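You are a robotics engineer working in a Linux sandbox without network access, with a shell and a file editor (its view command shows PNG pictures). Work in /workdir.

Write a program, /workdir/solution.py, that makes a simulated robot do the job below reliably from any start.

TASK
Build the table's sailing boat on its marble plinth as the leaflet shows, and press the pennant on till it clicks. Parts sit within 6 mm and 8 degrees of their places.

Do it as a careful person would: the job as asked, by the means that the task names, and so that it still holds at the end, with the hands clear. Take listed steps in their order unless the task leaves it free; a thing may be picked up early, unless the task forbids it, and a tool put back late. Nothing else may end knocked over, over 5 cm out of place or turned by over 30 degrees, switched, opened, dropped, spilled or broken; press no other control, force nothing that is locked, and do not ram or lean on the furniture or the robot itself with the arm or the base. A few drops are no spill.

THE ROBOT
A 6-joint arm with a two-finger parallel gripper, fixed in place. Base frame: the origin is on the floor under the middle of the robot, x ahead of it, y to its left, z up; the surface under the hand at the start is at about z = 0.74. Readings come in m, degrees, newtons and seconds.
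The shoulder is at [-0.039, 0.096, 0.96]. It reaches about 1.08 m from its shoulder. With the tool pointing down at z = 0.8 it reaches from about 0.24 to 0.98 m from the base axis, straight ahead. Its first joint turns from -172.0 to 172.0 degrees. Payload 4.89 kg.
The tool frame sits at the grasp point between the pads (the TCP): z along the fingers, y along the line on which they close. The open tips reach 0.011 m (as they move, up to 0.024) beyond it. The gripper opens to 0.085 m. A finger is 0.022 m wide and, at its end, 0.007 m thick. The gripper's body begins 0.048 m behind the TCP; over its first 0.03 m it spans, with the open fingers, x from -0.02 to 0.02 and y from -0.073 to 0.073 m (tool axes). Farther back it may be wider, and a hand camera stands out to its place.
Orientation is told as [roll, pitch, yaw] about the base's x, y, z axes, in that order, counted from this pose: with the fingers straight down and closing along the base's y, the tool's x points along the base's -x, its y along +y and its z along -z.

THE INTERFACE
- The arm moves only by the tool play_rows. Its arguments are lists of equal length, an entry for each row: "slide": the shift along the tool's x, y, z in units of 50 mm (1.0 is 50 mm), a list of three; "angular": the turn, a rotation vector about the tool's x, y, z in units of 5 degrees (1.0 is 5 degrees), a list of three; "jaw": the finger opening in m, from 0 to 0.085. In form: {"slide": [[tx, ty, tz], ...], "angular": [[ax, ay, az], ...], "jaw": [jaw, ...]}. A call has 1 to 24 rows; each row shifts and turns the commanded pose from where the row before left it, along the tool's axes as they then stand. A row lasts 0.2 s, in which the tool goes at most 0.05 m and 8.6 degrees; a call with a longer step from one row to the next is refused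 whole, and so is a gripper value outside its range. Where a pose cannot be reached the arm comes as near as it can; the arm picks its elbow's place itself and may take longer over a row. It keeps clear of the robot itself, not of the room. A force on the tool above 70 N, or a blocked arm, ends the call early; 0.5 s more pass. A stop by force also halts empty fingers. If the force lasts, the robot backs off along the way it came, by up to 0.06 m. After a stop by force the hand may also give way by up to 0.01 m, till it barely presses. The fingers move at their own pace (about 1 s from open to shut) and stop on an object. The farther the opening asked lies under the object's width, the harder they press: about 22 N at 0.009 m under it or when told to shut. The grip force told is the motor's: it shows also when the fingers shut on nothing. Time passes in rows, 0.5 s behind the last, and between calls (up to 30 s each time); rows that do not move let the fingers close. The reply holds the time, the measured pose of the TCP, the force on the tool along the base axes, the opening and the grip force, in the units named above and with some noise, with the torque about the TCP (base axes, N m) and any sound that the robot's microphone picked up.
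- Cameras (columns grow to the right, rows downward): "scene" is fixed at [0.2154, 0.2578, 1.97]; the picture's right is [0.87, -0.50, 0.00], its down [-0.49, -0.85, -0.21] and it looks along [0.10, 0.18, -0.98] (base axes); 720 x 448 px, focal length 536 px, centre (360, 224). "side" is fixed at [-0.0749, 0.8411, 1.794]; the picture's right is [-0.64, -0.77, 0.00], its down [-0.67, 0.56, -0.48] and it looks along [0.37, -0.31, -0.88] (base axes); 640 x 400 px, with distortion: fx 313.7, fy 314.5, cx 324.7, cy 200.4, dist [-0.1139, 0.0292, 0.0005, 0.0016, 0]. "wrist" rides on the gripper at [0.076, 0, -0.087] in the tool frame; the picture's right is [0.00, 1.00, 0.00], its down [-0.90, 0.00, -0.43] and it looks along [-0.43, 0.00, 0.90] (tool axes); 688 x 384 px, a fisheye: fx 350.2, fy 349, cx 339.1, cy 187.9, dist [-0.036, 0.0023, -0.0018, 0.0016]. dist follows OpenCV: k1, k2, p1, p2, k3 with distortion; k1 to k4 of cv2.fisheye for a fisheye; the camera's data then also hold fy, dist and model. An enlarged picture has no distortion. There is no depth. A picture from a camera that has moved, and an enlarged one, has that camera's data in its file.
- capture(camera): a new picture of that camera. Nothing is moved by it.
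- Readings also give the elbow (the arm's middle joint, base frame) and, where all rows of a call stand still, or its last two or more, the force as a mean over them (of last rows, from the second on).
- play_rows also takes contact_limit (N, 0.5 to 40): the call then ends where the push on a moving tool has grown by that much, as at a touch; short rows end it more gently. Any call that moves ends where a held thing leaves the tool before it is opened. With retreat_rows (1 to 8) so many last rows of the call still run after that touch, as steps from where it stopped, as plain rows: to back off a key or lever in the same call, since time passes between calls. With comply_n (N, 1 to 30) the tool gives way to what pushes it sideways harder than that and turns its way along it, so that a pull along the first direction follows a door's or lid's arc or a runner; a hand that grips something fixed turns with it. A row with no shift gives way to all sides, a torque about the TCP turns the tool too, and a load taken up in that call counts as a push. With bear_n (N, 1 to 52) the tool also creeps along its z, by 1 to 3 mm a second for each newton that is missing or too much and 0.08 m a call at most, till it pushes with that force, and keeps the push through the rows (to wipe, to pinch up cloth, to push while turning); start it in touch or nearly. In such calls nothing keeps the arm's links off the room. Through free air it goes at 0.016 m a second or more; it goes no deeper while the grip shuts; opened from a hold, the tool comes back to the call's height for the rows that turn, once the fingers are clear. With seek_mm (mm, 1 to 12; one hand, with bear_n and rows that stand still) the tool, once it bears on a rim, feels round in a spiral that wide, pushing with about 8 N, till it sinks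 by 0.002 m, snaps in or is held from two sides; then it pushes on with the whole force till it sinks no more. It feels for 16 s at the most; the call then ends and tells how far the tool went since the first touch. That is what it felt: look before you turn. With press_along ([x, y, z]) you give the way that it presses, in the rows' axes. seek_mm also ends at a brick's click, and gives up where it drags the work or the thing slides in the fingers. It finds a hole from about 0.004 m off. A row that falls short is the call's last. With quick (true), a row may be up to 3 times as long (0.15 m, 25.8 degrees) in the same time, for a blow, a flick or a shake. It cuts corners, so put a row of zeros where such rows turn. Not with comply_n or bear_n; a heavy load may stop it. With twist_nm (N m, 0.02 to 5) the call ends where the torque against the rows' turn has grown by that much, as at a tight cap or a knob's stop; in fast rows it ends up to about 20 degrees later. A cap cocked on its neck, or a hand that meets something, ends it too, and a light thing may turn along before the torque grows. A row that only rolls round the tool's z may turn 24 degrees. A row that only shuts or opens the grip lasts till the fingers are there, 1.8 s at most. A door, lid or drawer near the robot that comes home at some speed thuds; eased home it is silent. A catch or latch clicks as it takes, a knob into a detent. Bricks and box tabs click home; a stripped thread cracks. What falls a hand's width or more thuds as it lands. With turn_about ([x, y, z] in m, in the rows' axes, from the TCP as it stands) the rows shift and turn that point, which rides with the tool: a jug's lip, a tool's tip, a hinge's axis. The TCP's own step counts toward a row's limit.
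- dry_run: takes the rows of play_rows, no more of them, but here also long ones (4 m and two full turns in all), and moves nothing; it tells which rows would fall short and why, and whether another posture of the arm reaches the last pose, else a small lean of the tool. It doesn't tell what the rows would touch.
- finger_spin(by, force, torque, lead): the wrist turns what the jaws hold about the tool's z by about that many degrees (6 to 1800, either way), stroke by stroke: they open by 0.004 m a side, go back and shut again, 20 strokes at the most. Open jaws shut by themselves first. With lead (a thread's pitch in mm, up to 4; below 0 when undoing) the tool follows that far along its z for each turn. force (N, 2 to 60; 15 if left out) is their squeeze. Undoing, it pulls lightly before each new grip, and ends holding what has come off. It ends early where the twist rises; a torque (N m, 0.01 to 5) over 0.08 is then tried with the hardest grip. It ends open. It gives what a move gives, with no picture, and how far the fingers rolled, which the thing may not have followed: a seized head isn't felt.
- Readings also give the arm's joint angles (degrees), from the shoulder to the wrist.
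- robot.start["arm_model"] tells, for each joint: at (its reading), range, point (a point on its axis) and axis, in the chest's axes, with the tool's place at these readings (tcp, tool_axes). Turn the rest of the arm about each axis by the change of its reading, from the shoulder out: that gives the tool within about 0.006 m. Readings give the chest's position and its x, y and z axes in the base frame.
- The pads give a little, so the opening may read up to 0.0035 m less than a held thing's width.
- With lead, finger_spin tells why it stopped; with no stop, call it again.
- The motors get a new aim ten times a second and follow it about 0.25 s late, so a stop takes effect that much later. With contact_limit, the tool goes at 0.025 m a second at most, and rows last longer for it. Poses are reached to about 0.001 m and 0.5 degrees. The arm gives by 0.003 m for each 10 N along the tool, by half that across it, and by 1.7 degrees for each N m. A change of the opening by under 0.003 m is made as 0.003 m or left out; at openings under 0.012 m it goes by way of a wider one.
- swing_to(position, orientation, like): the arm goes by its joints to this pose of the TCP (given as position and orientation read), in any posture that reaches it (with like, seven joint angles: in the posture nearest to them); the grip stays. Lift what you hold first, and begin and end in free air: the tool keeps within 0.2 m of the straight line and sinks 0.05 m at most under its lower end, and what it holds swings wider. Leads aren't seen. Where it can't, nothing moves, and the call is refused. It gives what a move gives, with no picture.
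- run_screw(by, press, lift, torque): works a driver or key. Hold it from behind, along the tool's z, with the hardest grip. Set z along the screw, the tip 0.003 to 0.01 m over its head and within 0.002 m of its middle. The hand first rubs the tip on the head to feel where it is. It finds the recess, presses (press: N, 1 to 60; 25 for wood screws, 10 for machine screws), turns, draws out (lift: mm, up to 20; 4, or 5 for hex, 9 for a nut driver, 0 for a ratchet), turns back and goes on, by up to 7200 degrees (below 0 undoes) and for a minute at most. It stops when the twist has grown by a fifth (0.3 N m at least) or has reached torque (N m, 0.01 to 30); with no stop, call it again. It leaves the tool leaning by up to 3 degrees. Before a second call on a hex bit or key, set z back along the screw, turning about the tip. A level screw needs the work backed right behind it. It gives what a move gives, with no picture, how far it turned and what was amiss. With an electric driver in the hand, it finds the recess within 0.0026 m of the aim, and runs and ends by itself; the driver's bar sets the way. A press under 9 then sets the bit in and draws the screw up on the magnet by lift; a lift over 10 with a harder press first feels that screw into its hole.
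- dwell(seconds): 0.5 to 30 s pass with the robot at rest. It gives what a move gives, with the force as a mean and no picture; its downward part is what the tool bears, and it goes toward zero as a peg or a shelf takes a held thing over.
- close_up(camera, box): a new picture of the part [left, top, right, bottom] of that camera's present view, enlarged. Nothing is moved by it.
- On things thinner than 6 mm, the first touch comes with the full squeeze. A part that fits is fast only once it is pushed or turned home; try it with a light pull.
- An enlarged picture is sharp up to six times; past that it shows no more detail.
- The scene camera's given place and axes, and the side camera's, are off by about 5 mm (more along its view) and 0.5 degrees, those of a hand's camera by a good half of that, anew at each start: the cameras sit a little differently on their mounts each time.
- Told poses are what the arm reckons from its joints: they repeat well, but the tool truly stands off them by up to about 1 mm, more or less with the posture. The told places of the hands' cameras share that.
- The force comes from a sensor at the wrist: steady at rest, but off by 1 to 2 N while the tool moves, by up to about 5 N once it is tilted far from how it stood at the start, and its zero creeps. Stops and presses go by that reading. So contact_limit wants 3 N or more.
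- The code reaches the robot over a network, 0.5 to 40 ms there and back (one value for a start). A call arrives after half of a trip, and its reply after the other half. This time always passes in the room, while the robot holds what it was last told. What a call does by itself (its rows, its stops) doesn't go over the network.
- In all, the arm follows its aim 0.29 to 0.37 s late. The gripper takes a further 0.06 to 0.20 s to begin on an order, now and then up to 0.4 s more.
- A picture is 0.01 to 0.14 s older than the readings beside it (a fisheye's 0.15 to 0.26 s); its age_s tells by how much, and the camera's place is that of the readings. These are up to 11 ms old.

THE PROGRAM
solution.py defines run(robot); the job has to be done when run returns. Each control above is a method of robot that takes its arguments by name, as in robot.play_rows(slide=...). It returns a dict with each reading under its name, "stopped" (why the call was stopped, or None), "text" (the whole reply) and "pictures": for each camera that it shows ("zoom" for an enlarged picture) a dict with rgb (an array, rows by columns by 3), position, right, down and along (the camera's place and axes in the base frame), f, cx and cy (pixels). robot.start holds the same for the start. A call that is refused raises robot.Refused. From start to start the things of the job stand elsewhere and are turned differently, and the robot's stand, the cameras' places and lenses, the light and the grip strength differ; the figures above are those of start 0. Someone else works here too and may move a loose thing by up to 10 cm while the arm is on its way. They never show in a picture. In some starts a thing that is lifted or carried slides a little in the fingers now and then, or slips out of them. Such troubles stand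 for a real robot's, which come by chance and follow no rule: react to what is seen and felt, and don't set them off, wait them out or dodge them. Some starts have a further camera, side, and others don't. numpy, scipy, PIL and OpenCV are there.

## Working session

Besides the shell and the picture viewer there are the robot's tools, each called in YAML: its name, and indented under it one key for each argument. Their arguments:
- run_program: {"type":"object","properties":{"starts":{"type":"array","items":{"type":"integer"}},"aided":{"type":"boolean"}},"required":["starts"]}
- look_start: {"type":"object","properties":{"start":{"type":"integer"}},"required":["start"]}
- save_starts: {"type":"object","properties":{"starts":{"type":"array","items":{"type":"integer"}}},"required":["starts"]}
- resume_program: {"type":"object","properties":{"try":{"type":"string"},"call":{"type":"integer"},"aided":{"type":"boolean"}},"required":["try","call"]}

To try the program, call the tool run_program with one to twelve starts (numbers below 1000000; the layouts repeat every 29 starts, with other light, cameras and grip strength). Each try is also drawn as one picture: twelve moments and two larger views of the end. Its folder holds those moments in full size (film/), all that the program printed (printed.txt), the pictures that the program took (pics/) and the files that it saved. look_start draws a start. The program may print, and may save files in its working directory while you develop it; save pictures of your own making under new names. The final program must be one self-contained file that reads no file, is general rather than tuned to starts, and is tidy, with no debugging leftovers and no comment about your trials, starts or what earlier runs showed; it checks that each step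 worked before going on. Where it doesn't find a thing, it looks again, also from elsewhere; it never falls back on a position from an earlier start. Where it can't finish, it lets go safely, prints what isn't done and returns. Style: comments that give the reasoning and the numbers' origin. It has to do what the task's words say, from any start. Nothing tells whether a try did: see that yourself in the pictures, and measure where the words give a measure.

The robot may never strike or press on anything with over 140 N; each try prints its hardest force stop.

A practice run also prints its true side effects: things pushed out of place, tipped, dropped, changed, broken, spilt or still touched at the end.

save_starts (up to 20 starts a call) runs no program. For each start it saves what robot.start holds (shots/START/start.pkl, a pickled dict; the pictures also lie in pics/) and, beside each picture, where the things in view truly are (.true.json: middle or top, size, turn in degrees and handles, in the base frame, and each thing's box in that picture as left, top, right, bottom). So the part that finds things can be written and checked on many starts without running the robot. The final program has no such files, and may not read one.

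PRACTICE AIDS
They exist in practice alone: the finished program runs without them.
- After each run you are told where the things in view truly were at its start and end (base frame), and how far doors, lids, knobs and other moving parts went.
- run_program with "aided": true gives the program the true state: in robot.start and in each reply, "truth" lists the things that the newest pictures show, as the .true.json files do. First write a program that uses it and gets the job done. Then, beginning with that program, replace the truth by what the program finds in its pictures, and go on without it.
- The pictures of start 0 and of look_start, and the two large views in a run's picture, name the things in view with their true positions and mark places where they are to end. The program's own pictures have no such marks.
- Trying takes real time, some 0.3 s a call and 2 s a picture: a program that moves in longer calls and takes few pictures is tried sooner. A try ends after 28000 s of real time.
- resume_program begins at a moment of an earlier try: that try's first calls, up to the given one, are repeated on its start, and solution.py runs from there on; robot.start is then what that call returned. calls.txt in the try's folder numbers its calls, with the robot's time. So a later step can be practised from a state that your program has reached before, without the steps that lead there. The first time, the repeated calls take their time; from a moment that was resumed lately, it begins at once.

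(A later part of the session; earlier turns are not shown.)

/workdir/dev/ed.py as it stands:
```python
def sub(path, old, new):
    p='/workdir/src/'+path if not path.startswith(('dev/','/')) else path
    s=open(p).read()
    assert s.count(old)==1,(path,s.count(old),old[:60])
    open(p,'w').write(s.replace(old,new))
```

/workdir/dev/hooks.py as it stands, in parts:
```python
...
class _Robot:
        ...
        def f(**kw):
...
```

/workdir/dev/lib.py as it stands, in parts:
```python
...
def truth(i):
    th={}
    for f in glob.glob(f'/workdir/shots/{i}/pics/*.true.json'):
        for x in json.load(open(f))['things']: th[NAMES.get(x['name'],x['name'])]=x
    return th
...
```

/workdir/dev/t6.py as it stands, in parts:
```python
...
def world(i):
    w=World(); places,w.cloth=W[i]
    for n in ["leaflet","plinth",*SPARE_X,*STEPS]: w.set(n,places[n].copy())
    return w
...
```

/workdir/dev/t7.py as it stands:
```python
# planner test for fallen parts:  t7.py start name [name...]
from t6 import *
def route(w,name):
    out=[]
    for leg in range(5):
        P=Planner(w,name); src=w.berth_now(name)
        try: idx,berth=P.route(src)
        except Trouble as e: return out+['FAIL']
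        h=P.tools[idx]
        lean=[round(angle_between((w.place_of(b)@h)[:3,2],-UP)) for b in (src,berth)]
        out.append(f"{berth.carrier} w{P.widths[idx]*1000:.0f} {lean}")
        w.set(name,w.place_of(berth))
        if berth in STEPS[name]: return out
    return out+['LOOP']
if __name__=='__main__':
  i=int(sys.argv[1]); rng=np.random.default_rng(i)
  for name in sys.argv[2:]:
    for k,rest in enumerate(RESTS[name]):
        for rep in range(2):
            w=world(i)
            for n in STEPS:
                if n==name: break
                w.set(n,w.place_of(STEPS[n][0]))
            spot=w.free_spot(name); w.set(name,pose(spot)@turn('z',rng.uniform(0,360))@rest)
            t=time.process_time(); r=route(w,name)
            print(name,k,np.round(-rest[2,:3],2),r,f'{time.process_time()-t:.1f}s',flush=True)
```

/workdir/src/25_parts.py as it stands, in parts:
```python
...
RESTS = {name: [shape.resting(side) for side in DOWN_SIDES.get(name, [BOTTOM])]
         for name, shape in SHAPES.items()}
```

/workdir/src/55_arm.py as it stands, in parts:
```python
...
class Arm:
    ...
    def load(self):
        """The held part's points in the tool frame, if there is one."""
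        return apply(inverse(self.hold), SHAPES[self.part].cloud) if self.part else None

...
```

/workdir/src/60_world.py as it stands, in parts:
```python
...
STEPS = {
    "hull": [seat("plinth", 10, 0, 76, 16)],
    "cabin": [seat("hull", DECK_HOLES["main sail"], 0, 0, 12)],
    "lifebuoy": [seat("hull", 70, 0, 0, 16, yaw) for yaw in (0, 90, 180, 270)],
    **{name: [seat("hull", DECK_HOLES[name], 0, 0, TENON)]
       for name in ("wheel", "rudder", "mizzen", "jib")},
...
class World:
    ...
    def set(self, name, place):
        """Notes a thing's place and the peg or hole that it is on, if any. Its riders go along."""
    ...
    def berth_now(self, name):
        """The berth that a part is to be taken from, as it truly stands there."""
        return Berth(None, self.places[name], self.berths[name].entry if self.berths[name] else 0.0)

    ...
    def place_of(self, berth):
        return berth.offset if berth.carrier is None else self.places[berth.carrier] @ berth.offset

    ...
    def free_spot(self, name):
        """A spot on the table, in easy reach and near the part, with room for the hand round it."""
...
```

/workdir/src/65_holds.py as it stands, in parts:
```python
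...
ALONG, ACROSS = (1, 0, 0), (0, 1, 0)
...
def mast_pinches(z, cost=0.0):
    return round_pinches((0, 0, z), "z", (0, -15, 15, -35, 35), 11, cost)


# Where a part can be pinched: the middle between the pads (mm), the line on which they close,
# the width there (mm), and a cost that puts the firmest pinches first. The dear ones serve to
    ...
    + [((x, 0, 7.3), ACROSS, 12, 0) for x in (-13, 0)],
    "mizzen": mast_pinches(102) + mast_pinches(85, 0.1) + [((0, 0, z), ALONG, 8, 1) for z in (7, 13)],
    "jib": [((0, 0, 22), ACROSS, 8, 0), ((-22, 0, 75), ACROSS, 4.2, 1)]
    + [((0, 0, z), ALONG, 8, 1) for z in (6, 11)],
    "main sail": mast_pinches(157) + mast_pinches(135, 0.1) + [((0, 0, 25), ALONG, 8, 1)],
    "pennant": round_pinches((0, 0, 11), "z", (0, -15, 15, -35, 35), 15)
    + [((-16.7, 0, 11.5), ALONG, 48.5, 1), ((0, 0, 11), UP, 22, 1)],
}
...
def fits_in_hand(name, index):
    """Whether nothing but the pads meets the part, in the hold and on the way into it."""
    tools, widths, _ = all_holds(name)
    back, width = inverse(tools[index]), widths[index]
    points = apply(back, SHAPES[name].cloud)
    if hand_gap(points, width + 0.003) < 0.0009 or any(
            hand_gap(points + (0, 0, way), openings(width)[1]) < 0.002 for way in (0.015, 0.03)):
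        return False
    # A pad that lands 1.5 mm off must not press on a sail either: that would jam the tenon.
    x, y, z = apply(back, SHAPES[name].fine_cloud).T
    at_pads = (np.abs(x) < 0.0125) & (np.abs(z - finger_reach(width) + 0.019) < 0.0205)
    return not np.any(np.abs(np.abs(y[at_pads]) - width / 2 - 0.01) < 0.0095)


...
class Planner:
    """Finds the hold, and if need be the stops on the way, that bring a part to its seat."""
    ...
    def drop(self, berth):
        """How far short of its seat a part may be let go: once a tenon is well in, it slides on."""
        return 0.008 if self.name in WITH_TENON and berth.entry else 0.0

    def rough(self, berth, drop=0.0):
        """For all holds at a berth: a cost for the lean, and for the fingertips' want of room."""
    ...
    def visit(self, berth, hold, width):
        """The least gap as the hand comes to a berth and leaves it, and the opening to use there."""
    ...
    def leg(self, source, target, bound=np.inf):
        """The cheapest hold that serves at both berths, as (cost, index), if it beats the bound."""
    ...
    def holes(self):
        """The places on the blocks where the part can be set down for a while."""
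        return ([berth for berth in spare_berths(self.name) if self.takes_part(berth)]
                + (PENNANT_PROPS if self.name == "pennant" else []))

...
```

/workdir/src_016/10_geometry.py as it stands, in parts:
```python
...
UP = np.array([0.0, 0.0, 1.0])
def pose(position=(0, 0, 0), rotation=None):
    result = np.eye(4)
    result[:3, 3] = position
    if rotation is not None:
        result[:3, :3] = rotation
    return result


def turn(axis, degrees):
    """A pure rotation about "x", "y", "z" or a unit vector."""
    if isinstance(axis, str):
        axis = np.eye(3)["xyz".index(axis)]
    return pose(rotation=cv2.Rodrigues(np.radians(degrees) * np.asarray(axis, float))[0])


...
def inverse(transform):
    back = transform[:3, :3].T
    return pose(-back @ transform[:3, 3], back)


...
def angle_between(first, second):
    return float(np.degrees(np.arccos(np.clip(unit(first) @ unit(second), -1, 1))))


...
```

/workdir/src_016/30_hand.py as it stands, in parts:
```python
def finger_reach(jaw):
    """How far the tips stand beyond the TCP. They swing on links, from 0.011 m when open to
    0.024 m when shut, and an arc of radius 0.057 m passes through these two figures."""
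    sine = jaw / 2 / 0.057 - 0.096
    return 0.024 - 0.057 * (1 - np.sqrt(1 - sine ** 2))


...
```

```bash
cd /workdir/dev; cat > t8.py <<'E'
from t6 import *
name=sys.argv[1]; k=int(sys.argv[2])
w=world(2)
for n in STEPS:
    if n==name: break
    w.set(n,w.place_of(STEPS[n][0]))
spot=w.free_spot(name); w.set(name,pose(spot)@turn('z',30)@RESTS[name][k])
P=Planner(w,name); src=w.berth_now(name)
r=P.rough(src); ok=np.flatnonzero(np.isfinite(r)); print('src finite',len(ok),np.unique(P.widths[ok],return_counts=True))
fit_=[i for i in ok if fits_in_hand(name,i)]; print('fits',len(fit_))
for b in P.holes()+STEPS[name]:
    rr=P.rough(b,P.drop(b)); f=[i for i in fit_ if np.isfinite(rr[i])]
    print(b.carrier,w.place_of(b)[:3,3],len(f),[(round(P.visit(b,P.tools[i],P.widths[i])[0]*1000,1),round(angle_between((w.place_of(b)@P.tools[i])[:3,2],-UP))) for i in f[:10]], P.leg(b,STEPS[name][0]))
E
python t8.py mizzen 0; python t8.py pennant 3;  python t8.py pennant 1
```

```text
src finite 44 (array([0.008]), array([44]))
fits 22
sail block [0.222 0.68  0.77 ] 3 [(np.float64(-3.5), 70), (-1000.0, 80), (-1000.0, 80)] (np.float64(0.6079006514836899), np.int64(2788))
sail block [0.148 0.762 0.77 ] 3 [(np.float64(-1.3), 70), (np.float64(-51.1), 80), (np.float64(-54.0), 80)] (np.float64(0.28850684343573196), np.int64(903))
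sail block [0.148 0.762 0.77 ] 3 [(-1000.0, 70), (-1000.0, 80), (-1000.0, 80)] (np.float64(0.28850684343573196), np.int64(903))
sail block [0.148 0.762 0.77 ] 3 [(-1000.0, 70), (-1000.0, 80), (-1000.0, 80)] (np.float64(0.28850684343573196), np.int64(903))
sail block [0.148 0.762 0.77 ] 3 [(-1000.0, 70), (-1000.0, 80), (-1000.0, 80)] (np.float64(0.28850684343573196), np.int64(903))
fittings block [0.547 0.332 0.77 ] 3 [(-1000.0, 70), (-1000.0, 80), (-1000.0, 80)] (np.float64(0.3038317390272215), np.int64(903))
fittings block [0.547 0.332 0.77 ] 3 [(-3.0, 70), (np.float64(-13.5), 80), (np.float64(-16.5), 80)] (np.float64(0.28850684343573196), np.int64(903))
fittings block [0.547 0.332 0.77 ] 3 [(-1000.0, 70), (-1000.0, 80), (-1000.0, 80)] (np.float64(0.3038317390272215), np.int64(903))
fittings block [0.547 0.332 0.77 ] 3 [(-1000.0, 70), (-1000.0, 80), (-1000.0, 80)] (np.float64(0.28850684343573196), np.int64(903))
hull [0.364 0.563 0.816] 6 [(-1000.0, 70), (0.2, 70), (-1000.0, 80), (-1000.0, 80), (-1000.0, 80), (-1000.0, 80)] (np.float64(0.28850684344016997), np.int64(903))
src finite 96 (array([0.022]), array([96]))
fits 96
fittings block [0.646 0.246 0.77 ] 0 [] (np.float64(0.6479555393550793), np.int64(902))
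fittings block [0.669 0.255 0.778] 0 [] (np.float64(5.166349708274863), np.int64(10295))
fittings block [0.651 0.27  0.778] 68 [(14.8, 9), (13.5, 9), (13.3, 9), (17.1, 9), (12.6, 9), (19.2, 9), (14.8, 9), (13.5, 9), (17.1, 9), (13.3, 9)] (inf, None)
fittings block [0.656 0.268 0.778] 0 [] (np.float64(5.441800656354208), np.int64(10335))
fittings block [0.633 0.267 0.778] 68 [(14.9, 9), (13.6, 9), (13.6, 9), (17.0, 9), (13.0, 9), (19.0, 9), (14.9, 9), (13.6, 9), (17.0, 9), (13.6, 9)] (inf, None)
fittings block [0.637 0.269 0.778] 0 [] (np.float64(5.167465822813803), np.int64(10295))
fittings block [0.622 0.252 0.778] 68 [(15.0, 9), (13.7, 9), (13.3, 9), (17.4, 9), (12.7, 9), (19.4, 9), (15.0, 9), (13.7, 9), (17.4, 9), (13.3, 9)] (inf, None)
main sail [0.446 0.481 0.981] 0 [] (np.float64(0.644715454722264), np.int64(927))
src finite 1270 (array([0.015, 0.049]), array([1070,  200]))
fits 946
fittings block [0.646 0.246 0.77 ] 0 [] (np.float64(0.6479555393550793), np.int64(902))
fittings block [0.669 0.255 0.778] 0 [] (np.float64(5.166349708274863), np.int64(10295))
fittings block [0.651 0.27  0.778] 0 [] (inf, None)
fittings block [0.656 0.268 0.778] 0 [] (np.float64(5.441800656354208), np.int64(10335))
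fittings block [0.633 0.267 0.778] 0 [] (inf, None)
fittings block [0.637 0.269 0.778] 0 [] (np.float64(5.167465822813803), np.int64(10295))
fittings block [0.622 0.252 0.778] 0 [] (inf, None)
main sail [0.446 0.481 0.981] 0 [] (np.float64(0.644715454722264), np.int64(927))
```

```bash
cd /workdir/dev; cat > /tmp/e.py <<'E'
from ed import sub
sub('65_holds.py','''# Where a part can be pinched''','''def neck_pinches(*heights):
    """Pinches on a square tenon, near either of its sides: these reach a sail that lies flat."""
    return [((0, y, z), ALONG, 8, 1) for y in (-2.5, 2.5) for z in heights]


def flag_pinch(yaw):
    """A pinch from the flag's tip to the far side of the pennant's cap."""
    closing = turn("z", yaw)[:3, 0]
    return (0, 0, 11.5) - 16.5 * closing, closing, 48, 1


# Where a part can be pinched''')
sub('65_holds.py','''    "mizzen": mast_pinches(102) + mast_pinches(85, 0.1) + [((0, 0, z), ALONG, 8, 1) for z in (7, 13)],
    "jib": [((0, 0, 22), ACROSS, 8, 0), ((-22, 0, 75), ACROSS, 4.2, 1)]
    + [((0, 0, z), ALONG, 8, 1) for z in (6, 11)],
    "main sail": mast_pinches(157) + mast_pinches(135, 0.1) + [((0, 0, 25), ALONG, 8, 1)],
''','''    "mizzen": mast_pinches(102) + mast_pinches(85, 0.1) + neck_pinches(9, 13),
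    "jib": [((0, 0, 22), ACROSS, 8, 0), ((-22, 0, 75), ACROSS, 4.2, 1)] + neck_pinches(10, 14),
    "main sail": mast_pinches(157) + mast_pinches(135, 0.1) + neck_pinches(20, 28),
''')
sub('65_holds.py','''    + [((-16.7, 0, 11.5), ALONG, 48.5, 1), ((0, 0, 11), UP, 22, 1)],''','''    + [flag_pinch(-9), flag_pinch(9), ((0, 0, 11), UP, 22, 1)],''')
E
PYTHONPATH=. python /tmp/e.py; (for s in 2 5 8; do timeout 250 python t7.py $s pennant jib; done > /tmp/o1 2>&1 & for s in 2 5 8; do timeout 250 python t7.py $s mizzen "main sail"; done > /tmp/o2 2>&1; wait); cat /tmp/o1 /tmp/o2 | grep -v "pennant 0"
```

```text
pennant 1 [-0. -0.  1.] ['fittings block w48 [20, 70]', 'main sail w48 [40, 50]'] 0.8s
pennant 1 [-0. -0.  1.] ['fittings block w48 [20, 70]', 'main sail w48 [40, 50]'] 0.7s
pennant 2 [-0.16  0.99 -0.  ] ['main sail w48 [50, 40]'] 0.0s
pennant 2 [-0.16  0.99 -0.  ] ['main sail w48 [50, 40]'] 0.0s
pennant 3 [-0.16 -0.99 -0.  ] ['fittings block w22 [9, 9]', 'main sail w48 [50, 40]'] 0.6s
pennant 3 [-0.16 -0.99 -0.  ] ['fittings block w22 [9, 9]', 'main sail w48 [50, 40]'] 0.6s
jib 0 [-0.03  1.   -0.  ] ['hull w8 [50, 40]'] 1.0s
jib 0 [-0.03  1.   -0.  ] ['hull w8 [50, 40]'] 0.6s
jib 1 [-0.03 -1.   -0.  ] ['hull w8 [40, 50]'] 0.6s
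jib 1 [-0.03 -1.   -0.  ] ['hull w8 [60, 30]'] 0.6s
pennant 1 [-0. -0.  1.] ['FAIL'] 0.6s
pennant 1 [-0. -0.  1.] ['FAIL'] 0.6s
pennant 2 [-0.16  0.99 -0.  ] ['main sail w48 [50, 40]'] 0.0s
pennant 2 [-0.16  0.99 -0.  ] ['main sail w48 [50, 40]'] 0.0s
pennant 3 [-0.16 -0.99 -0.  ] ['fittings block w22 [9, 9]', 'main sail w48 [50, 40]'] 0.6s
pennant 3 [-0.16 -0.99 -0.  ] ['main sail w48 [40, 50]'] 0.0s
jib 0 [-0.03  1.   -0.  ] ['hull w8 [50, 40]'] 1.6s
jib 0 [-0.03  1.   -0.  ] ['hull w8 [50, 40]'] 1.2s
jib 1 [-0.03 -1.   -0.  ] ['hull w8 [50, 40]'] 1.2s
jib 1 [-0.03 -1.   -0.  ] ['hull w8 [50, 40]'] 1.1s
pennant 1 [-0. -0.  1.] ['fittings block w48 [10, 80]', 'main sail w48 [50, 40]'] 0.7s
pennant 1 [-0. -0.  1.] ['fittings block w48 [20, 70]', 'main sail w48 [50, 40]'] 0.6s
pennant 2 [-0.16  0.99 -0.  ] ['main sail w48 [50, 40]'] 0.0s
pennant 2 [-0.16  0.99 -0.  ] ['main sail w48 [30, 60]'] 0.0s
pennant 3 [-0.16 -0.99 -0.  ] ['fittings block w22 [9, 9]', 'main sail w48 [50, 40]'] 0.6s
pennant 3 [-0.16 -0.99 -0.  ] ['fittings block w22 [9, 9]', 'main sail w48 [50, 40]'] 0.6s
jib 0 [-0.03  1.   -0.  ] ['hull w8 [50, 40]'] 1.5s
jib 0 [-0.03  1.   -0.  ] ['hull w8 [50, 40]'] 0.9s
jib 1 [-0.03 -1.   -0.  ] ['fittings block w8 [50, 40]', 'hull w8 [10, 10]'] 1.1s
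jib 1 [-0.03 -1.   -0.  ] ['hull w8 [40, 50]'] 0.9s
mizzen 0 [-0.04  1.   -0.  ] ['sail block w8 [50, 40]', 'hull w11 [0, 0]'] 1.7s
mizzen 0 [-0.04  1.   -0.  ] ['sail block w8 [50, 40]', 'hull w11 [0, 0]'] 1.1s
mizzen 1 [-0.04 -1.   -0.  ] ['sail block w8 [50, 40]', 'hull w11 [0, 0]'] 1.2s
mizzen 1 [-0.04 -1.   -0.  ] ['sail block w8 [50, 40]', 'hull w11 [0, 0]'] 1.2s
main sail 0 [-0.03  1.    0.  ] ['sail block w8 [50, 40]', 'hull w11 [0, 0]'] 1.4s
main sail 0 [-0.03  1.    0.  ] ['sail block w8 [50, 40]', 'hull w11 [0, 0]'] 0.8s
main sail 1 [-0.03 -1.    0.  ] ['sail block w8 [50, 40]', 'hull w11 [0, 0]'] 0.8s
main sail 1 [-0.03 -1.    0.  ] ['sail block w8 [50, 40]', 'hull w11 [0, 0]'] 0.8s
mizzen 0 [-0.04  1.   -0.  ] ['sail block w8 [50, 40]', 'hull w11 [0, 0]'] 1.7s
mizzen 0 [-0.04  1.   -0.  ] ['sail block w8 [50, 40]', 'hull w11 [0, 0]'] 1.2s
mizzen 1 [-0.04 -1.   -0.  ] ['sail block w8 [50, 40]', 'hull w11 [0, 0]'] 1.3s
mizzen 1 [-0.04 -1.   -0.  ] ['sail block w8 [50, 40]', 'hull w11 [0, 0]'] 1.2s
main sail 0 [-0.03  1.    0.  ] ['sail block w8 [50, 40]', 'hull w11 [0, 0]'] 1.7s
main sail 0 [-0.03  1.    0.  ] ['sail block w8 [50, 40]', 'hull w11 [0, 0]'] 1.0s
main sail 1 [-0.03 -1.    0.  ] ['sail block w8 [50, 40]', 'hull w11 [0, 0]'] 0.9s
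main sail 1 [-0.03 -1.    0.  ] ['sail block w8 [50, 40]', 'hull w11 [0, 0]'] 1.0s
mizzen 0 [-0.04  1.   -0.  ] ['sail block w8 [50, 40]', 'hull w11 [0, 0]'] 1.8s
mizzen 0 [-0.04  1.   -0.  ] ['sail block w8 [50, 40]', 'hull w11 [0, 0]'] 1.3s
mizzen 1 [-0.04 -1.   -0.  ] ['sail block w8 [50, 40]', 'hull w11 [0, 0]'] 1.3s
mizzen 1 [-0.04 -1.   -0.  ] ['sail block w8 [50, 40]', 'hull w11 [0, 0]'] 1.3s
main sail 0 [-0.03  1.    0.  ] ['sail block w8 [40, 50]', 'hull w11 [0, 0]'] 1.6s
main sail 0 [-0.03  1.    0.  ] ['sail block w8 [50, 40]', 'hull w11 [0, 0]'] 0.8s
main sail 1 [-0.03 -1.    0.  ] ['sail block w8 [50, 40]', 'hull w11 [0, 0]'] 0.9s
main sail 1 [-0.03 -1.    0.  ] ['sail block w8 [40, 50]', 'hull w11 [0, 0]'] 0.9s
```

```bash
cd /workdir/dev; cat > /tmp/e.py <<'E'
from ed import sub
sub('65_holds.py','''    """Whether nothing but the pads meets the part, in the hold and on the way into it."""''','''    """Whether both pads and nothing else meet the part, in the hold and on the way into it."""''')
sub('65_holds.py','''    at_pads = (np.abs(x) < 0.0125) & (np.abs(z - finger_reach(width) + 0.019) < 0.0205)
    return not np.any(np.abs(np.abs(y[at_pads]) - width / 2 - 0.01) < 0.0095)
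''','''    inside = np.minimum(0.011 - np.abs(x), 0.019 - np.abs(z - finger_reach(width) + 0.019))
    if np.any(np.abs(np.abs(y[inside > -0.0015]) - width / 2 - 0.01) < 0.0095):
        return False
    gripped = y[(inside > 0.0015) & (np.abs(y) < width / 2 + 0.001)]
    return len(gripped) > 0 and np.ptp(gripped) > width - 0.0015
''')
E
PYTHONPATH=. python /tmp/e.py; (for s in 2 5; do timeout 250 python t7.py $s pennant jib wheel; done > /tmp/o1 2>&1 & timeout 500 python t6.py 0 1 3 4 11 13 > /tmp/o2 2>&1; wait); cat /tmp/o1 | grep -v "pennant 0"; cut -c1-150 /tmp/o2
```

```text
pennant 1 [-0. -0.  1.] ['fittings block w48 [20, 70]', 'main sail w48 [40, 50]'] 0.6s
pennant 1 [-0. -0.  1.] ['fittings block w48 [20, 70]', 'main sail w48 [40, 50]'] 0.6s
pennant 2 [-0.16  0.99 -0.  ] ['fittings block w22 [9, 9]', 'main sail w48 [50, 40]'] 0.5s
pennant 2 [-0.16  0.99 -0.  ] ['fittings block w22 [9, 9]', 'main sail w48 [50, 40]'] 0.5s
pennant 3 [-0.16 -0.99 -0.  ] ['fittings block w22 [9, 9]', 'main sail w48 [50, 40]'] 0.5s
pennant 3 [-0.16 -0.99 -0.  ] ['fittings block w22 [9, 9]', 'main sail w48 [50, 40]'] 0.5s
jib 0 [-0.03  1.   -0.  ] ['hull w8 [50, 40]'] 1.0s
jib 0 [-0.03  1.   -0.  ] ['hull w8 [50, 40]'] 0.6s
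jib 1 [-0.03 -1.   -0.  ] ['hull w8 [40, 50]'] 0.6s
jib 1 [-0.03 -1.   -0.  ] ['hull w8 [60, 30]'] 0.6s
wheel 0 [ 1. -0. -0.] ['sail block w32 [40, 54]', 'hull w32 [23, 22]'] 3.5s
wheel 0 [ 1. -0. -0.] ['hull w32 [50, 45]'] 0.0s
wheel 1 [-0.99 -0.   -0.17] ['sail block w12 [50, 30]', 'hull w32 [23, 22]'] 3.1s
wheel 1 [-0.99 -0.   -0.17] ['sail block w12 [40, 40]', 'hull w32 [23, 23]'] 5.3s
wheel 2 [ 0.66  0.75 -0.  ] ['None w62 [39, 10]', 'hull w32 [50, 45]'] 4.7s
wheel 2 [ 0.66  0.75 -0.  ] ['None w62 [39, 10]', 'hull w32 [50, 45]'] 4.6s
wheel 3 [ 0.66 -0.75 -0.  ] ['None w62 [39, 10]', 'hull w32 [50, 45]'] 4.5s
wheel 3 [ 0.66 -0.75 -0.  ] ['None w62 [39, 10]', 'hull w32 [50, 45]'] 4.6s
wheel 4 [ 0.14  0.96 -0.25] ['hull w16 [56, 20]'] 0.5s
wheel 4 [ 0.14  0.96 -0.25] ['sail block w16 [27, 50]', 'hull w32 [23, 23]'] 5.8s
wheel 5 [ 0.14 -0.96 -0.25] ['hull w16 [27, 50]'] 0.2s
wheel 5 [ 0.14 -0.96 -0.25] ['hull w16 [27, 50]'] 0.2s
pennant 1 [-0. -0.  1.] ['FAIL'] 0.5s
pennant 1 [-0. -0.  1.] ['FAIL'] 0.5s
pennant 2 [-0.16  0.99 -0.  ] ['fittings block w22 [9, 9]', 'main sail w48 [50, 40]'] 0.4s
pennant 2 [-0.16  0.99 -0.  ] ['fittings block w22 [9, 9]', 'main sail w48 [50, 40]'] 0.5s
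pennant 3 [-0.16 -0.99 -0.  ] ['fittings block w22 [9, 9]', 'main sail w48 [50, 40]'] 0.4s
pennant 3 [-0.16 -0.99 -0.  ] ['fittings block w22 [9, 9]', 'main sail w48 [50, 40]'] 0.4s
jib 0 [-0.03  1.   -0.  ] ['hull w8 [50, 40]'] 1.6s
jib 0 [-0.03  1.   -0.  ] ['hull w8 [50, 40]'] 1.2s
jib 1 [-0.03 -1.   -0.  ] ['hull w8 [50, 40]'] 1.1s
jib 1 [-0.03 -1.   -0.  ] ['hull w8 [50, 40]'] 1.1s
wheel 0 [ 1. -0. -0.] ['fittings block w32 [40, 54]', 'hull w32 [23, 22]'] 6.2s
wheel 0 [ 1. -0. -0.] ['fittings block w32 [40, 54]', 'hull w32 [23, 22]'] 6.2s
wheel 1 [-0.99 -0.   -0.17] ['sail block w12 [40, 40]', 'hull w32 [23, 22]'] 3.3s
wheel 1 [-0.99 -0.   -0.17] ['sail block w12 [40, 40]', 'hull w32 [23, 22]'] 3.4s
wheel 2 [ 0.66  0.75 -0.  ] ['None w62 [39, 10]', 'fittings block w32 [40, 54]', 'hull w32 [23, 22]'] 11.3s
wheel 2 [ 0.66  0.75 -0.  ] ['None w62 [39, 10]', 'fittings block w32 [40, 54]', 'hull w32 [23, 22]'] 12.0s
wheel 3 [ 0.66 -0.75 -0.  ] ['None w62 [39, 10]', 'fittings block w32 [40, 54]', 'hull w32 [23, 22]'] 12.0s
wheel 3 [ 0.66 -0.75 -0.  ] ['None w62 [39, 10]', 'fittings block w32 [40, 54]', 'hull w32 [23, 22]'] 12.6s
wheel 4 [ 0.14  0.96 -0.25] ['hull w16 [27, 50]'] 0.5s
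wheel 4 [ 0.14  0.96 -0.25] ['hull w16 [56, 20]'] 0.5s
wheel 5 [ 0.14 -0.96 -0.25] ['hull w16 [27, 50]'] 0.4s
wheel 5 [ 0.14 -0.96 -0.25] ['hull w16 [27, 50]'] 0.4s
== start 0
  hull     ->plinth         w  58 tcp[-0.  0. -3.] z[ 0.  0. -1.] lean[0. 0.] gaps[np.float64(32.2), 40.0] sight 0.00 rows 14 38 t 1.5 0.7
  cabin    ->hull           w  36 tcp[-23.   0.  28.] z[ 0.  0. -1.] lean[0. 0.] gaps[np.float64(33.7), 20.8] sight 0.00 rows 26 22 t 0.1 0.2
  lifebuoy ->hull           w  36 tcp[ 0. -0. 26.] z[-0.  0. -1.] lean[0. 0.] gaps[np.float64(31.9), 14.9] sight 0.25 rows 22 25 t 0.4 0.2
  wheel    ->fittings block w  32 tcp[-23.   5.  35.] z[ 0.77 -0.25 -0.59] lean[40. 54.] gaps[np.float64(23.5), 24.7] sight 0.50 rows 24 34 t 4.4 0.3
  wheel    ->hull           w  32 tcp[-8.  5. 35.] z[ 0.   -0.38 -0.92] lean[23. 22.] gaps[34.5, 19.0] sight 0.75 rows 32 42 t 0.6 0.1
  rudder   ->None           w  42 tcp[-13.  20.  15.] z[ 0.   -0.77 -0.64] lean[35. 52.] gaps[np.float64(11.2), np.float64(3.1)] sight 0.75 rows 43 28
  rudder   ->hull           w  12 tcp[ 3.  0. 27.] z[-0.17  0.   -0.98] lean[24. 10.] gaps[40.0, 7.2] sight 0.50 rows 38 30 t 0.2 0.1
  mizzen   ->hull           w  11 tcp[  4.  -1. 114.] z[-0.33  0.09 -0.94] lean[18. 20.] gaps[13.1, 40.0] sight 0.75 rows 4 8 t 1.3 0.0
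  jib      ->hull           w   8 tcp[ 2.  0. 31.] z[-0.17  0.   -0.98] lean[ 8. 10.] gaps[29.2, 13.0] sight 0.50 rows 16 9 t 0.3 0.1
  main sail->hull           w  11 tcp[ -0.   0. 166.] z[ 0.  0. -1.] lean[2. 0.] gaps[40.0, 11.6] sight 0.50 rows 30 25 t 0.5 0.2
  pennant  ->main sail      w  15 tcp[-0.  0. 28.] z[ 0.  0. -1.] lean[0. 0.] gaps[10.6, 9.2] sight 1.00 rows 29 13 t 0.2 0.1
== start 1
  hull     ->plinth         w  58 tcp[-0.  0. -3.] z[ 0.  0. -1.] lean[0. 0.] gaps[14.9, 40.0] sight 0.00 rows 19 7 t 0.0 0.1
  cabin    ->hull           w  36 tcp[-23.   0.  28.] z[ 0.  0. -1.] lean[0. 0.] gaps[np.float64(33.7), 20.8] sight 0.00 rows 22 24 t 0.0 0.1
  lifebuoy ->hull           w  36 tcp[-1.  4. 26.] z[-0.  0. -1.] lean[0. 0.] gaps[np.float64(8.1), 15.0] sight 0.25 rows 31 35 t 2.6 0.4
  wheel    ->None           w  32 tcp[-24.   0.  24.] z[ 1. -0.  0.] lean[0. 0.] gaps[16.7, np.float64(35.4)] sight 0.25 rows 10 41 t 8.2 0.1
  wheel    ->hull           w  32 tcp[-23.  -5.  35.] z[ 0.77  0.25 -0.59] lean[40. 54.] gaps[np.float64(23.5), 16.8] sight 0.50 rows 25 27 t 0.0 0.1
  rudder   ->None           w  42 tcp[-13.  20.  15.] z[ 0.   -0.77 -0.64] lean[35. 52.] gaps[12.9, np.float64(3.1)] sight 0.75 rows 24 48 t 1.2 0.2
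  rudder   ->hull           w  12 tcp[-13.   0.  27.] z[ 0.  0. -1.] lean[14.  0.] gaps[40.0, 30.7] sight 0.50 rows 19 15 t 0.0 0.0
  mizzen   ->hull           w  11 tcp[  4.  -1. 114.] z[-0.33  0.09 -0.94] lean[18. 20.] gaps[13.1, 40.0] sight 0.75 rows 5 10 t 0.8 0.0
  jib      ->hull           w   8 tcp[ 2.  0. 31.] z[-0.17  0.   -0.98] lean[ 8. 10.] gaps[29.2, 12.9] sight 0.50 rows 16 8 t 0.0 0.1
  main sail->hull           w  11 tcp[ -0.   0. 166.] z[ 0.  0. -1.] lean[2. 0.] gaps[40.0, 11.6] sight 0.50 rows 30 18 t 0.0 0.2
  pennant  ->main sail      w  15 tcp[-0.  0. 28.] z[ 0.  0. -1.] lean[0. 0.] gaps[10.6, 9.2] sight 1.00 rows 26 13 t 0.1 0.1
== start 3
  hull     ->plinth         w  58 tcp[-0.  0. -3.] z[ 0.  0. -1.] lean[0. 0.] gaps[40.0, 40.0] sight 0.00 rows 28 8 t 0.0 0.0
  cabin    ->hull           w  78 tcp[-23.  -8.  18.] z[-0.    0.17 -0.98] lean[10. 10.] gaps[21.6, 16.9] sight 0.50 rows 24 20 t 2.9 0.1
  lifebuoy ->hull           w  36 tcp[ 0.  0. 26.] z[ 0.15  0.09 -0.98] lean[10. 10.] gaps[np.float64(29.7), 13.3] sight 0.25 rows 13 25 t 3.5 0.1
  FAIL no hold brings the wheel to its place 29.9
  rudder   ->None           w  42 tcp[-13.  20.  15.] z[ 0.   -0.77 -0.64] lean[35. 52.] gaps[np.float64(24.7), np.float64(19.6)] sight 0.50 rows 26 2
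  rudder   ->hull           w  12 tcp[-13.   0.  27.] z[ 0.  0. -1.] lean[14.  0.] gaps[40.0, 30.7] sight 0.50 rows 18 37 t 0.0 0.2
  mizzen   ->hull           w  11 tcp[  4.  -1. 114.] z[-0.33  0.09 -0.94] lean[18. 20.] gaps[13.1, 40.0] sight 0.75 rows 8 9 t 0.8 0.0
  jib      ->hull           w   8 tcp[ 2.  0. 31.] z[-0.17  0.   -0.98] lean[ 8. 10.] gaps[29.2, 13.0] sight 0.50 rows 18 8 t 0.0 0.1
  main sail->hull           w  11 tcp[ -0.   0. 166.] z[ 0.  0. -1.] lean[2. 0.] gaps[40.0, 11.6] sight 0.50 rows 16 12 t 0.0 0.4
  pennant  ->main sail      w  15 tcp[-0.  0. 28.] z[ 0.  0. -1.] lean[0. 0.] gaps[10.6, 9.2] sight 1.00 rows 13 13 t 0.1 0.0
== start 4
  hull     ->plinth         w  58 tcp[-0.  0. -3.] z[ 0.  0. -1.] lean[0. 0.] gaps[40.0, 40.0] sight 0.00 rows 17 10 t 0.0 0.0
  cabin    ->hull           w  36 tcp[-23.   0.  28.] z[ 0.  0. -1.] lean[0. 0.] gaps[np.float64(33.7), 20.8] sight 0.00 rows 23 26 t 0.0 0.3
  lifebuoy ->hull           w  36 tcp[ 0. -0. 26.] z[-0.  0. -1.] lean[0. 0.] gaps[np.float64(31.9), 13.3] sight 0.25 rows 35 34 t 0.2 0.3
  wheel    ->None           w  32 tcp[-24.   0.  24.] z[ 1. -0.  0.] lean[0. 0.] gaps[13.0, np.float64(35.4)] sight 0.75 rows 14 19 t 10.3 0.1
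  wheel    ->hull           w  32 tcp[-23.   5.  35.] z[ 0.77 -0.25 -0.59] lean[40. 54.] gaps[np.float64(23.5), 16.8] sight 0.50 rows 11 46 t 0.0 0.1
  rudder   ->None           w  42 tcp[-13.  20.  15.] z[ 0.   -0.77 -0.64] lean[35. 52.] gaps[np.float64(24.7), 16.7] sight 0.50 rows 23 45 t 0.6 0.4
  rudder   ->hull           w  12 tcp[-13.   0.  27.] z[ 0.  0. -1.] lean[14.  0.] gaps[40.0, 22.9] sight 0.50 rows 43 48 t 0.0 0.5
  mizzen   ->hull           w  11 tcp[  4.  -1. 114.] z[-0.33  0.09 -0.94] lean[18. 20.] gaps[13.1, 40.0] sight 0.75 rows 13 15 t 1.0 0.2
  jib      ->hull           w   8 tcp[ 2.  0. 31.] z[-0.17  0.   -0.98] lean[ 8. 10.] gaps[29.2, 13.0] sight 0.50 rows 18 8 t 0.0 0.1
  main sail->hull           w  11 tcp[ -0.   0. 166.] z[ 0.  0. -1.] lean[2. 0.] gaps[40.0, 11.6] sight 0.50 rows 33 11 t 0.0 0.2
  pennant  ->main sail      w  15 tcp[-0.  0. 28.] z[ 0.  0. -1.] lean[0. 0.] gaps[10.6, 9.2] sight 1.00 rows 27 13 t 0.1 0.1
== start 11
  hull     ->plinth         w  58 tcp[-0.  0. -3.] z[ 0.  0. -1.] lean[0. 0.] gaps[16.2, 40.0] sight 0.00 rows 25 7 t 0.0 0.1
  cabin    ->hull           w  36 tcp[-23.   0.  28.] z[ 0.  0. -1.] lean[0. 0.] gaps[np.float64(33.7), 20.8] sight 0.00 rows 42 24 t 0.0 0.4
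  lifebuoy ->hull           w  36 tcp[ 4.  1. 26.] z[ 0.  0. -1.] lean[0. 0.] gaps[11.6, 15.0] sight 0.00 rows 29 34 t 2.3 0.3
  wheel    ->None           w  32 tcp[-24.   0.  24.] z[ 1. -0.  0.] lean[0. 0.] gaps[18.1, np.float64(35.4)] sight 0.75 rows 23 17 t 9.2 0.1
  wheel    ->hull           w  32 tcp[-23.   5.  35.] z[ 0.77 -0.25 -0.59] lean[40. 54.] gaps[np.float64(23.5), np.float64(12.4)] sight 0.50 rows 9 20
  rudder   ->hull           w  42 tcp[-13.  -1.  26.] z[ 0.   -0.17 -0.98] lean[18. 10.] gaps[11.3, 21.2] sight 0.50 rows 22 20 t 0.4 0.1
  mizzen   ->hull           w  11 tcp[  4.  -1. 114.] z[-0.33  0.09 -0.94] lean[18. 20.] gaps[13.1, 40.0] sight 0.75 rows 15 12 t 0.9 0.1
  jib      ->hull           w   8 tcp[ 2.  0. 31.] z[-0.17  0.   -0.98] lean[ 8. 10.] gaps[29.2, 13.0] sight 0.50 rows 18 9 t 0.0 0.1
  main sail->hull           w  11 tcp[ -0.   0. 166.] z[ 0.  0. -1.] lean[2. 0.] gaps[40.0, 11.6] sight 0.50 rows 29 33 t 0.0 0.7
  pennant  ->main sail      w  15 tcp[-0.  0. 28.] z[ 0.  0. -1.] lean[0. 0.] gaps[10.6, 9.2] sight 1.00 rows 27 14 t 0.1 0.1
== start 13
  hull     ->plinth         w  58 tcp[-0.  0. -3.] z[ 0.  0. -1.] lean[0. 0.] gaps[24.3, 40.0] sight 0.00 rows 13 31 t 0.0 0.1
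  cabin    ->hull           w  36 tcp[-23.   0.  28.] z[ 0.  0. -1.] lean[0. 0.] gaps[33.4, 20.8] sight 0.00 rows 47 23 t 0.0 0.4
  lifebuoy ->hull           w  36 tcp[ 0. -0. 26.] z[-0.  0. -1.] lean[0. 0.] gaps[30.4, 14.9] sight 0.25 rows 10 34 t 0.4 0.1
  wheel    ->None           w  32 tcp[-25.  -2.  27.] z[ 0.98 -0.07  0.16] lean[10. 10.] gaps[np.float64(6.6), np.float64(33.9)] sight 0.25 rows 14 25
  wheel    ->hull           w  32 tcp[-23.   5.  35.] z[ 0.77 -0.25 -0.59] lean[40. 54.] gaps[np.float64(23.5), 12.8] sight 0.50 rows 21 23 t 0.1 0.1
  rudder   ->None           w  42 tcp[-13.  20.  15.] z[ 0.   -0.77 -0.64] lean[35. 52.] gaps[np.float64(10.7), np.float64(19.6)] sight 0.50 rows 31 3
  rudder   ->hull           w  12 tcp[-13.   0.  27.] z[ 0.  0. -1.] lean[14.  0.] gaps[40.0, 30.7] sight 0.50 rows 18 18 t 0.0 0.0
  mizzen   ->hull           w  11 tcp[  4.  -1. 114.] z[-0.33  0.09 -0.94] lean[18. 20.] gaps[13.1, 40.0] sight 0.75 rows 6 11 t 1.0 0.1
  jib      ->hull           w   8 tcp[ 2.  0. 31.] z[-0.17  0.   -0.98] lean[ 8. 10.] gaps[29.2, 13.0] sight 0.50 rows 17 9 t 0.0 0.1
  main sail->hull           w  11 tcp[ -0.   0. 166.] z[ 0.  0. -1.] lean[2. 0.] gaps[40.0, 11.6] sight 0.50 rows 31 21 t 0.0 0.3
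  pennant  ->main sail      w  15 tcp[-0.  0. 28.] z[ 0.  0. -1.] lean[0. 0.] gaps[10.6, 9.2] sight 1.00 rows 28 13 t 0.1 0.1
```

```bash
cd /workdir/dev; PYTHONPATH=. python - <<'E'
from ed import sub
sub('65_holds.py','np.ptp(gripped) > width - 0.0015','np.ptp(gripped) > width - 0.0025')
E
cat > p.py <<'E'
from t6 import *
w=world(3); print(w.places['wheel'], inverse(w.places['sail block'])@w.places['wheel'], truth(3)['wheel'])
for n in STEPS:
    if n=='wheel': break
    w.set(n,w.place_of(STEPS[n][0]))
P=Planner(w,'wheel'); src=w.berth_now('wheel'); print(src.entry)
r=P.rough(src); ok=np.flatnonzero(np.isfinite(r)); print('src finite',len(ok),np.unique(P.widths[ok],return_counts=True))
f=[i for i in ok if fits_in_hand('wheel',i)]; print(len(f))
g=np.array([P.visit(src,P.tools[i],P.widths[i])[0] for i in f[::3]]); print(np.sort(g)[::-1][:20]*1000)
E
python p.py; cat b4.py | head -5; python -c "
from PIL import Image
import json
t=[x for x in json.load(open('/workdir/shots/3/pics/000_scene.true.json'))['things'] if 'wheel' in x['name']][0]
b=t['box']; c=((b[0]+b[2])//2,(b[1]+b[3])//2)
Image.open('/workdir/shots/3/pics/000_scene.png').crop((c[0]-70,c[1]-70,c[0]+70,c[1]+70)).resize((700,700),Image.BICUBIC).save('/workdir/v/a.png')"
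```

```text
[[ 0.    -0.921  0.391  0.17 ]
 [ 0.     0.391  0.921  0.53 ]
 [-1.     0.     0.     0.746]
 [ 0.     0.     0.     1.   ]] [[ 0.    -0.914  0.407  0.092]
 [ 0.     0.407  0.914 -0.018]
 [-1.     0.     0.     0.006]
 [ 0.     0.     0.     1.   ]] {'name': 'steering wheel', 'centre': [0.174, 0.539, 0.771], 'size': [0.016, 0.032, 0.062], 'yaw': 67.0, 'tilt': 13, 'foot_top_z': [0.737, 0.805], 'box': [264, 241, 277, 251]}
0.0
src finite 1502 (array([0.008, 0.012, 0.032, 0.062]), array([  56,   28, 1240,  178]))
782
[0. 0. 0. 0. 0. 0. 0. 0. 0. 0. 0. 0. 0. 0. 0. 0. 0. 0. 0. 0.]
from bundle import *
tr,V=pickle.load(open('/workdir/runs/004_start0/survey.pkl','rb'))
P1,X,E,D=pickle.load(open('b2.pkl','rb'))
for k in P1: P[k]=dict(P1[k])
params.block2=params.block; P['hull']['cx']=-28
```

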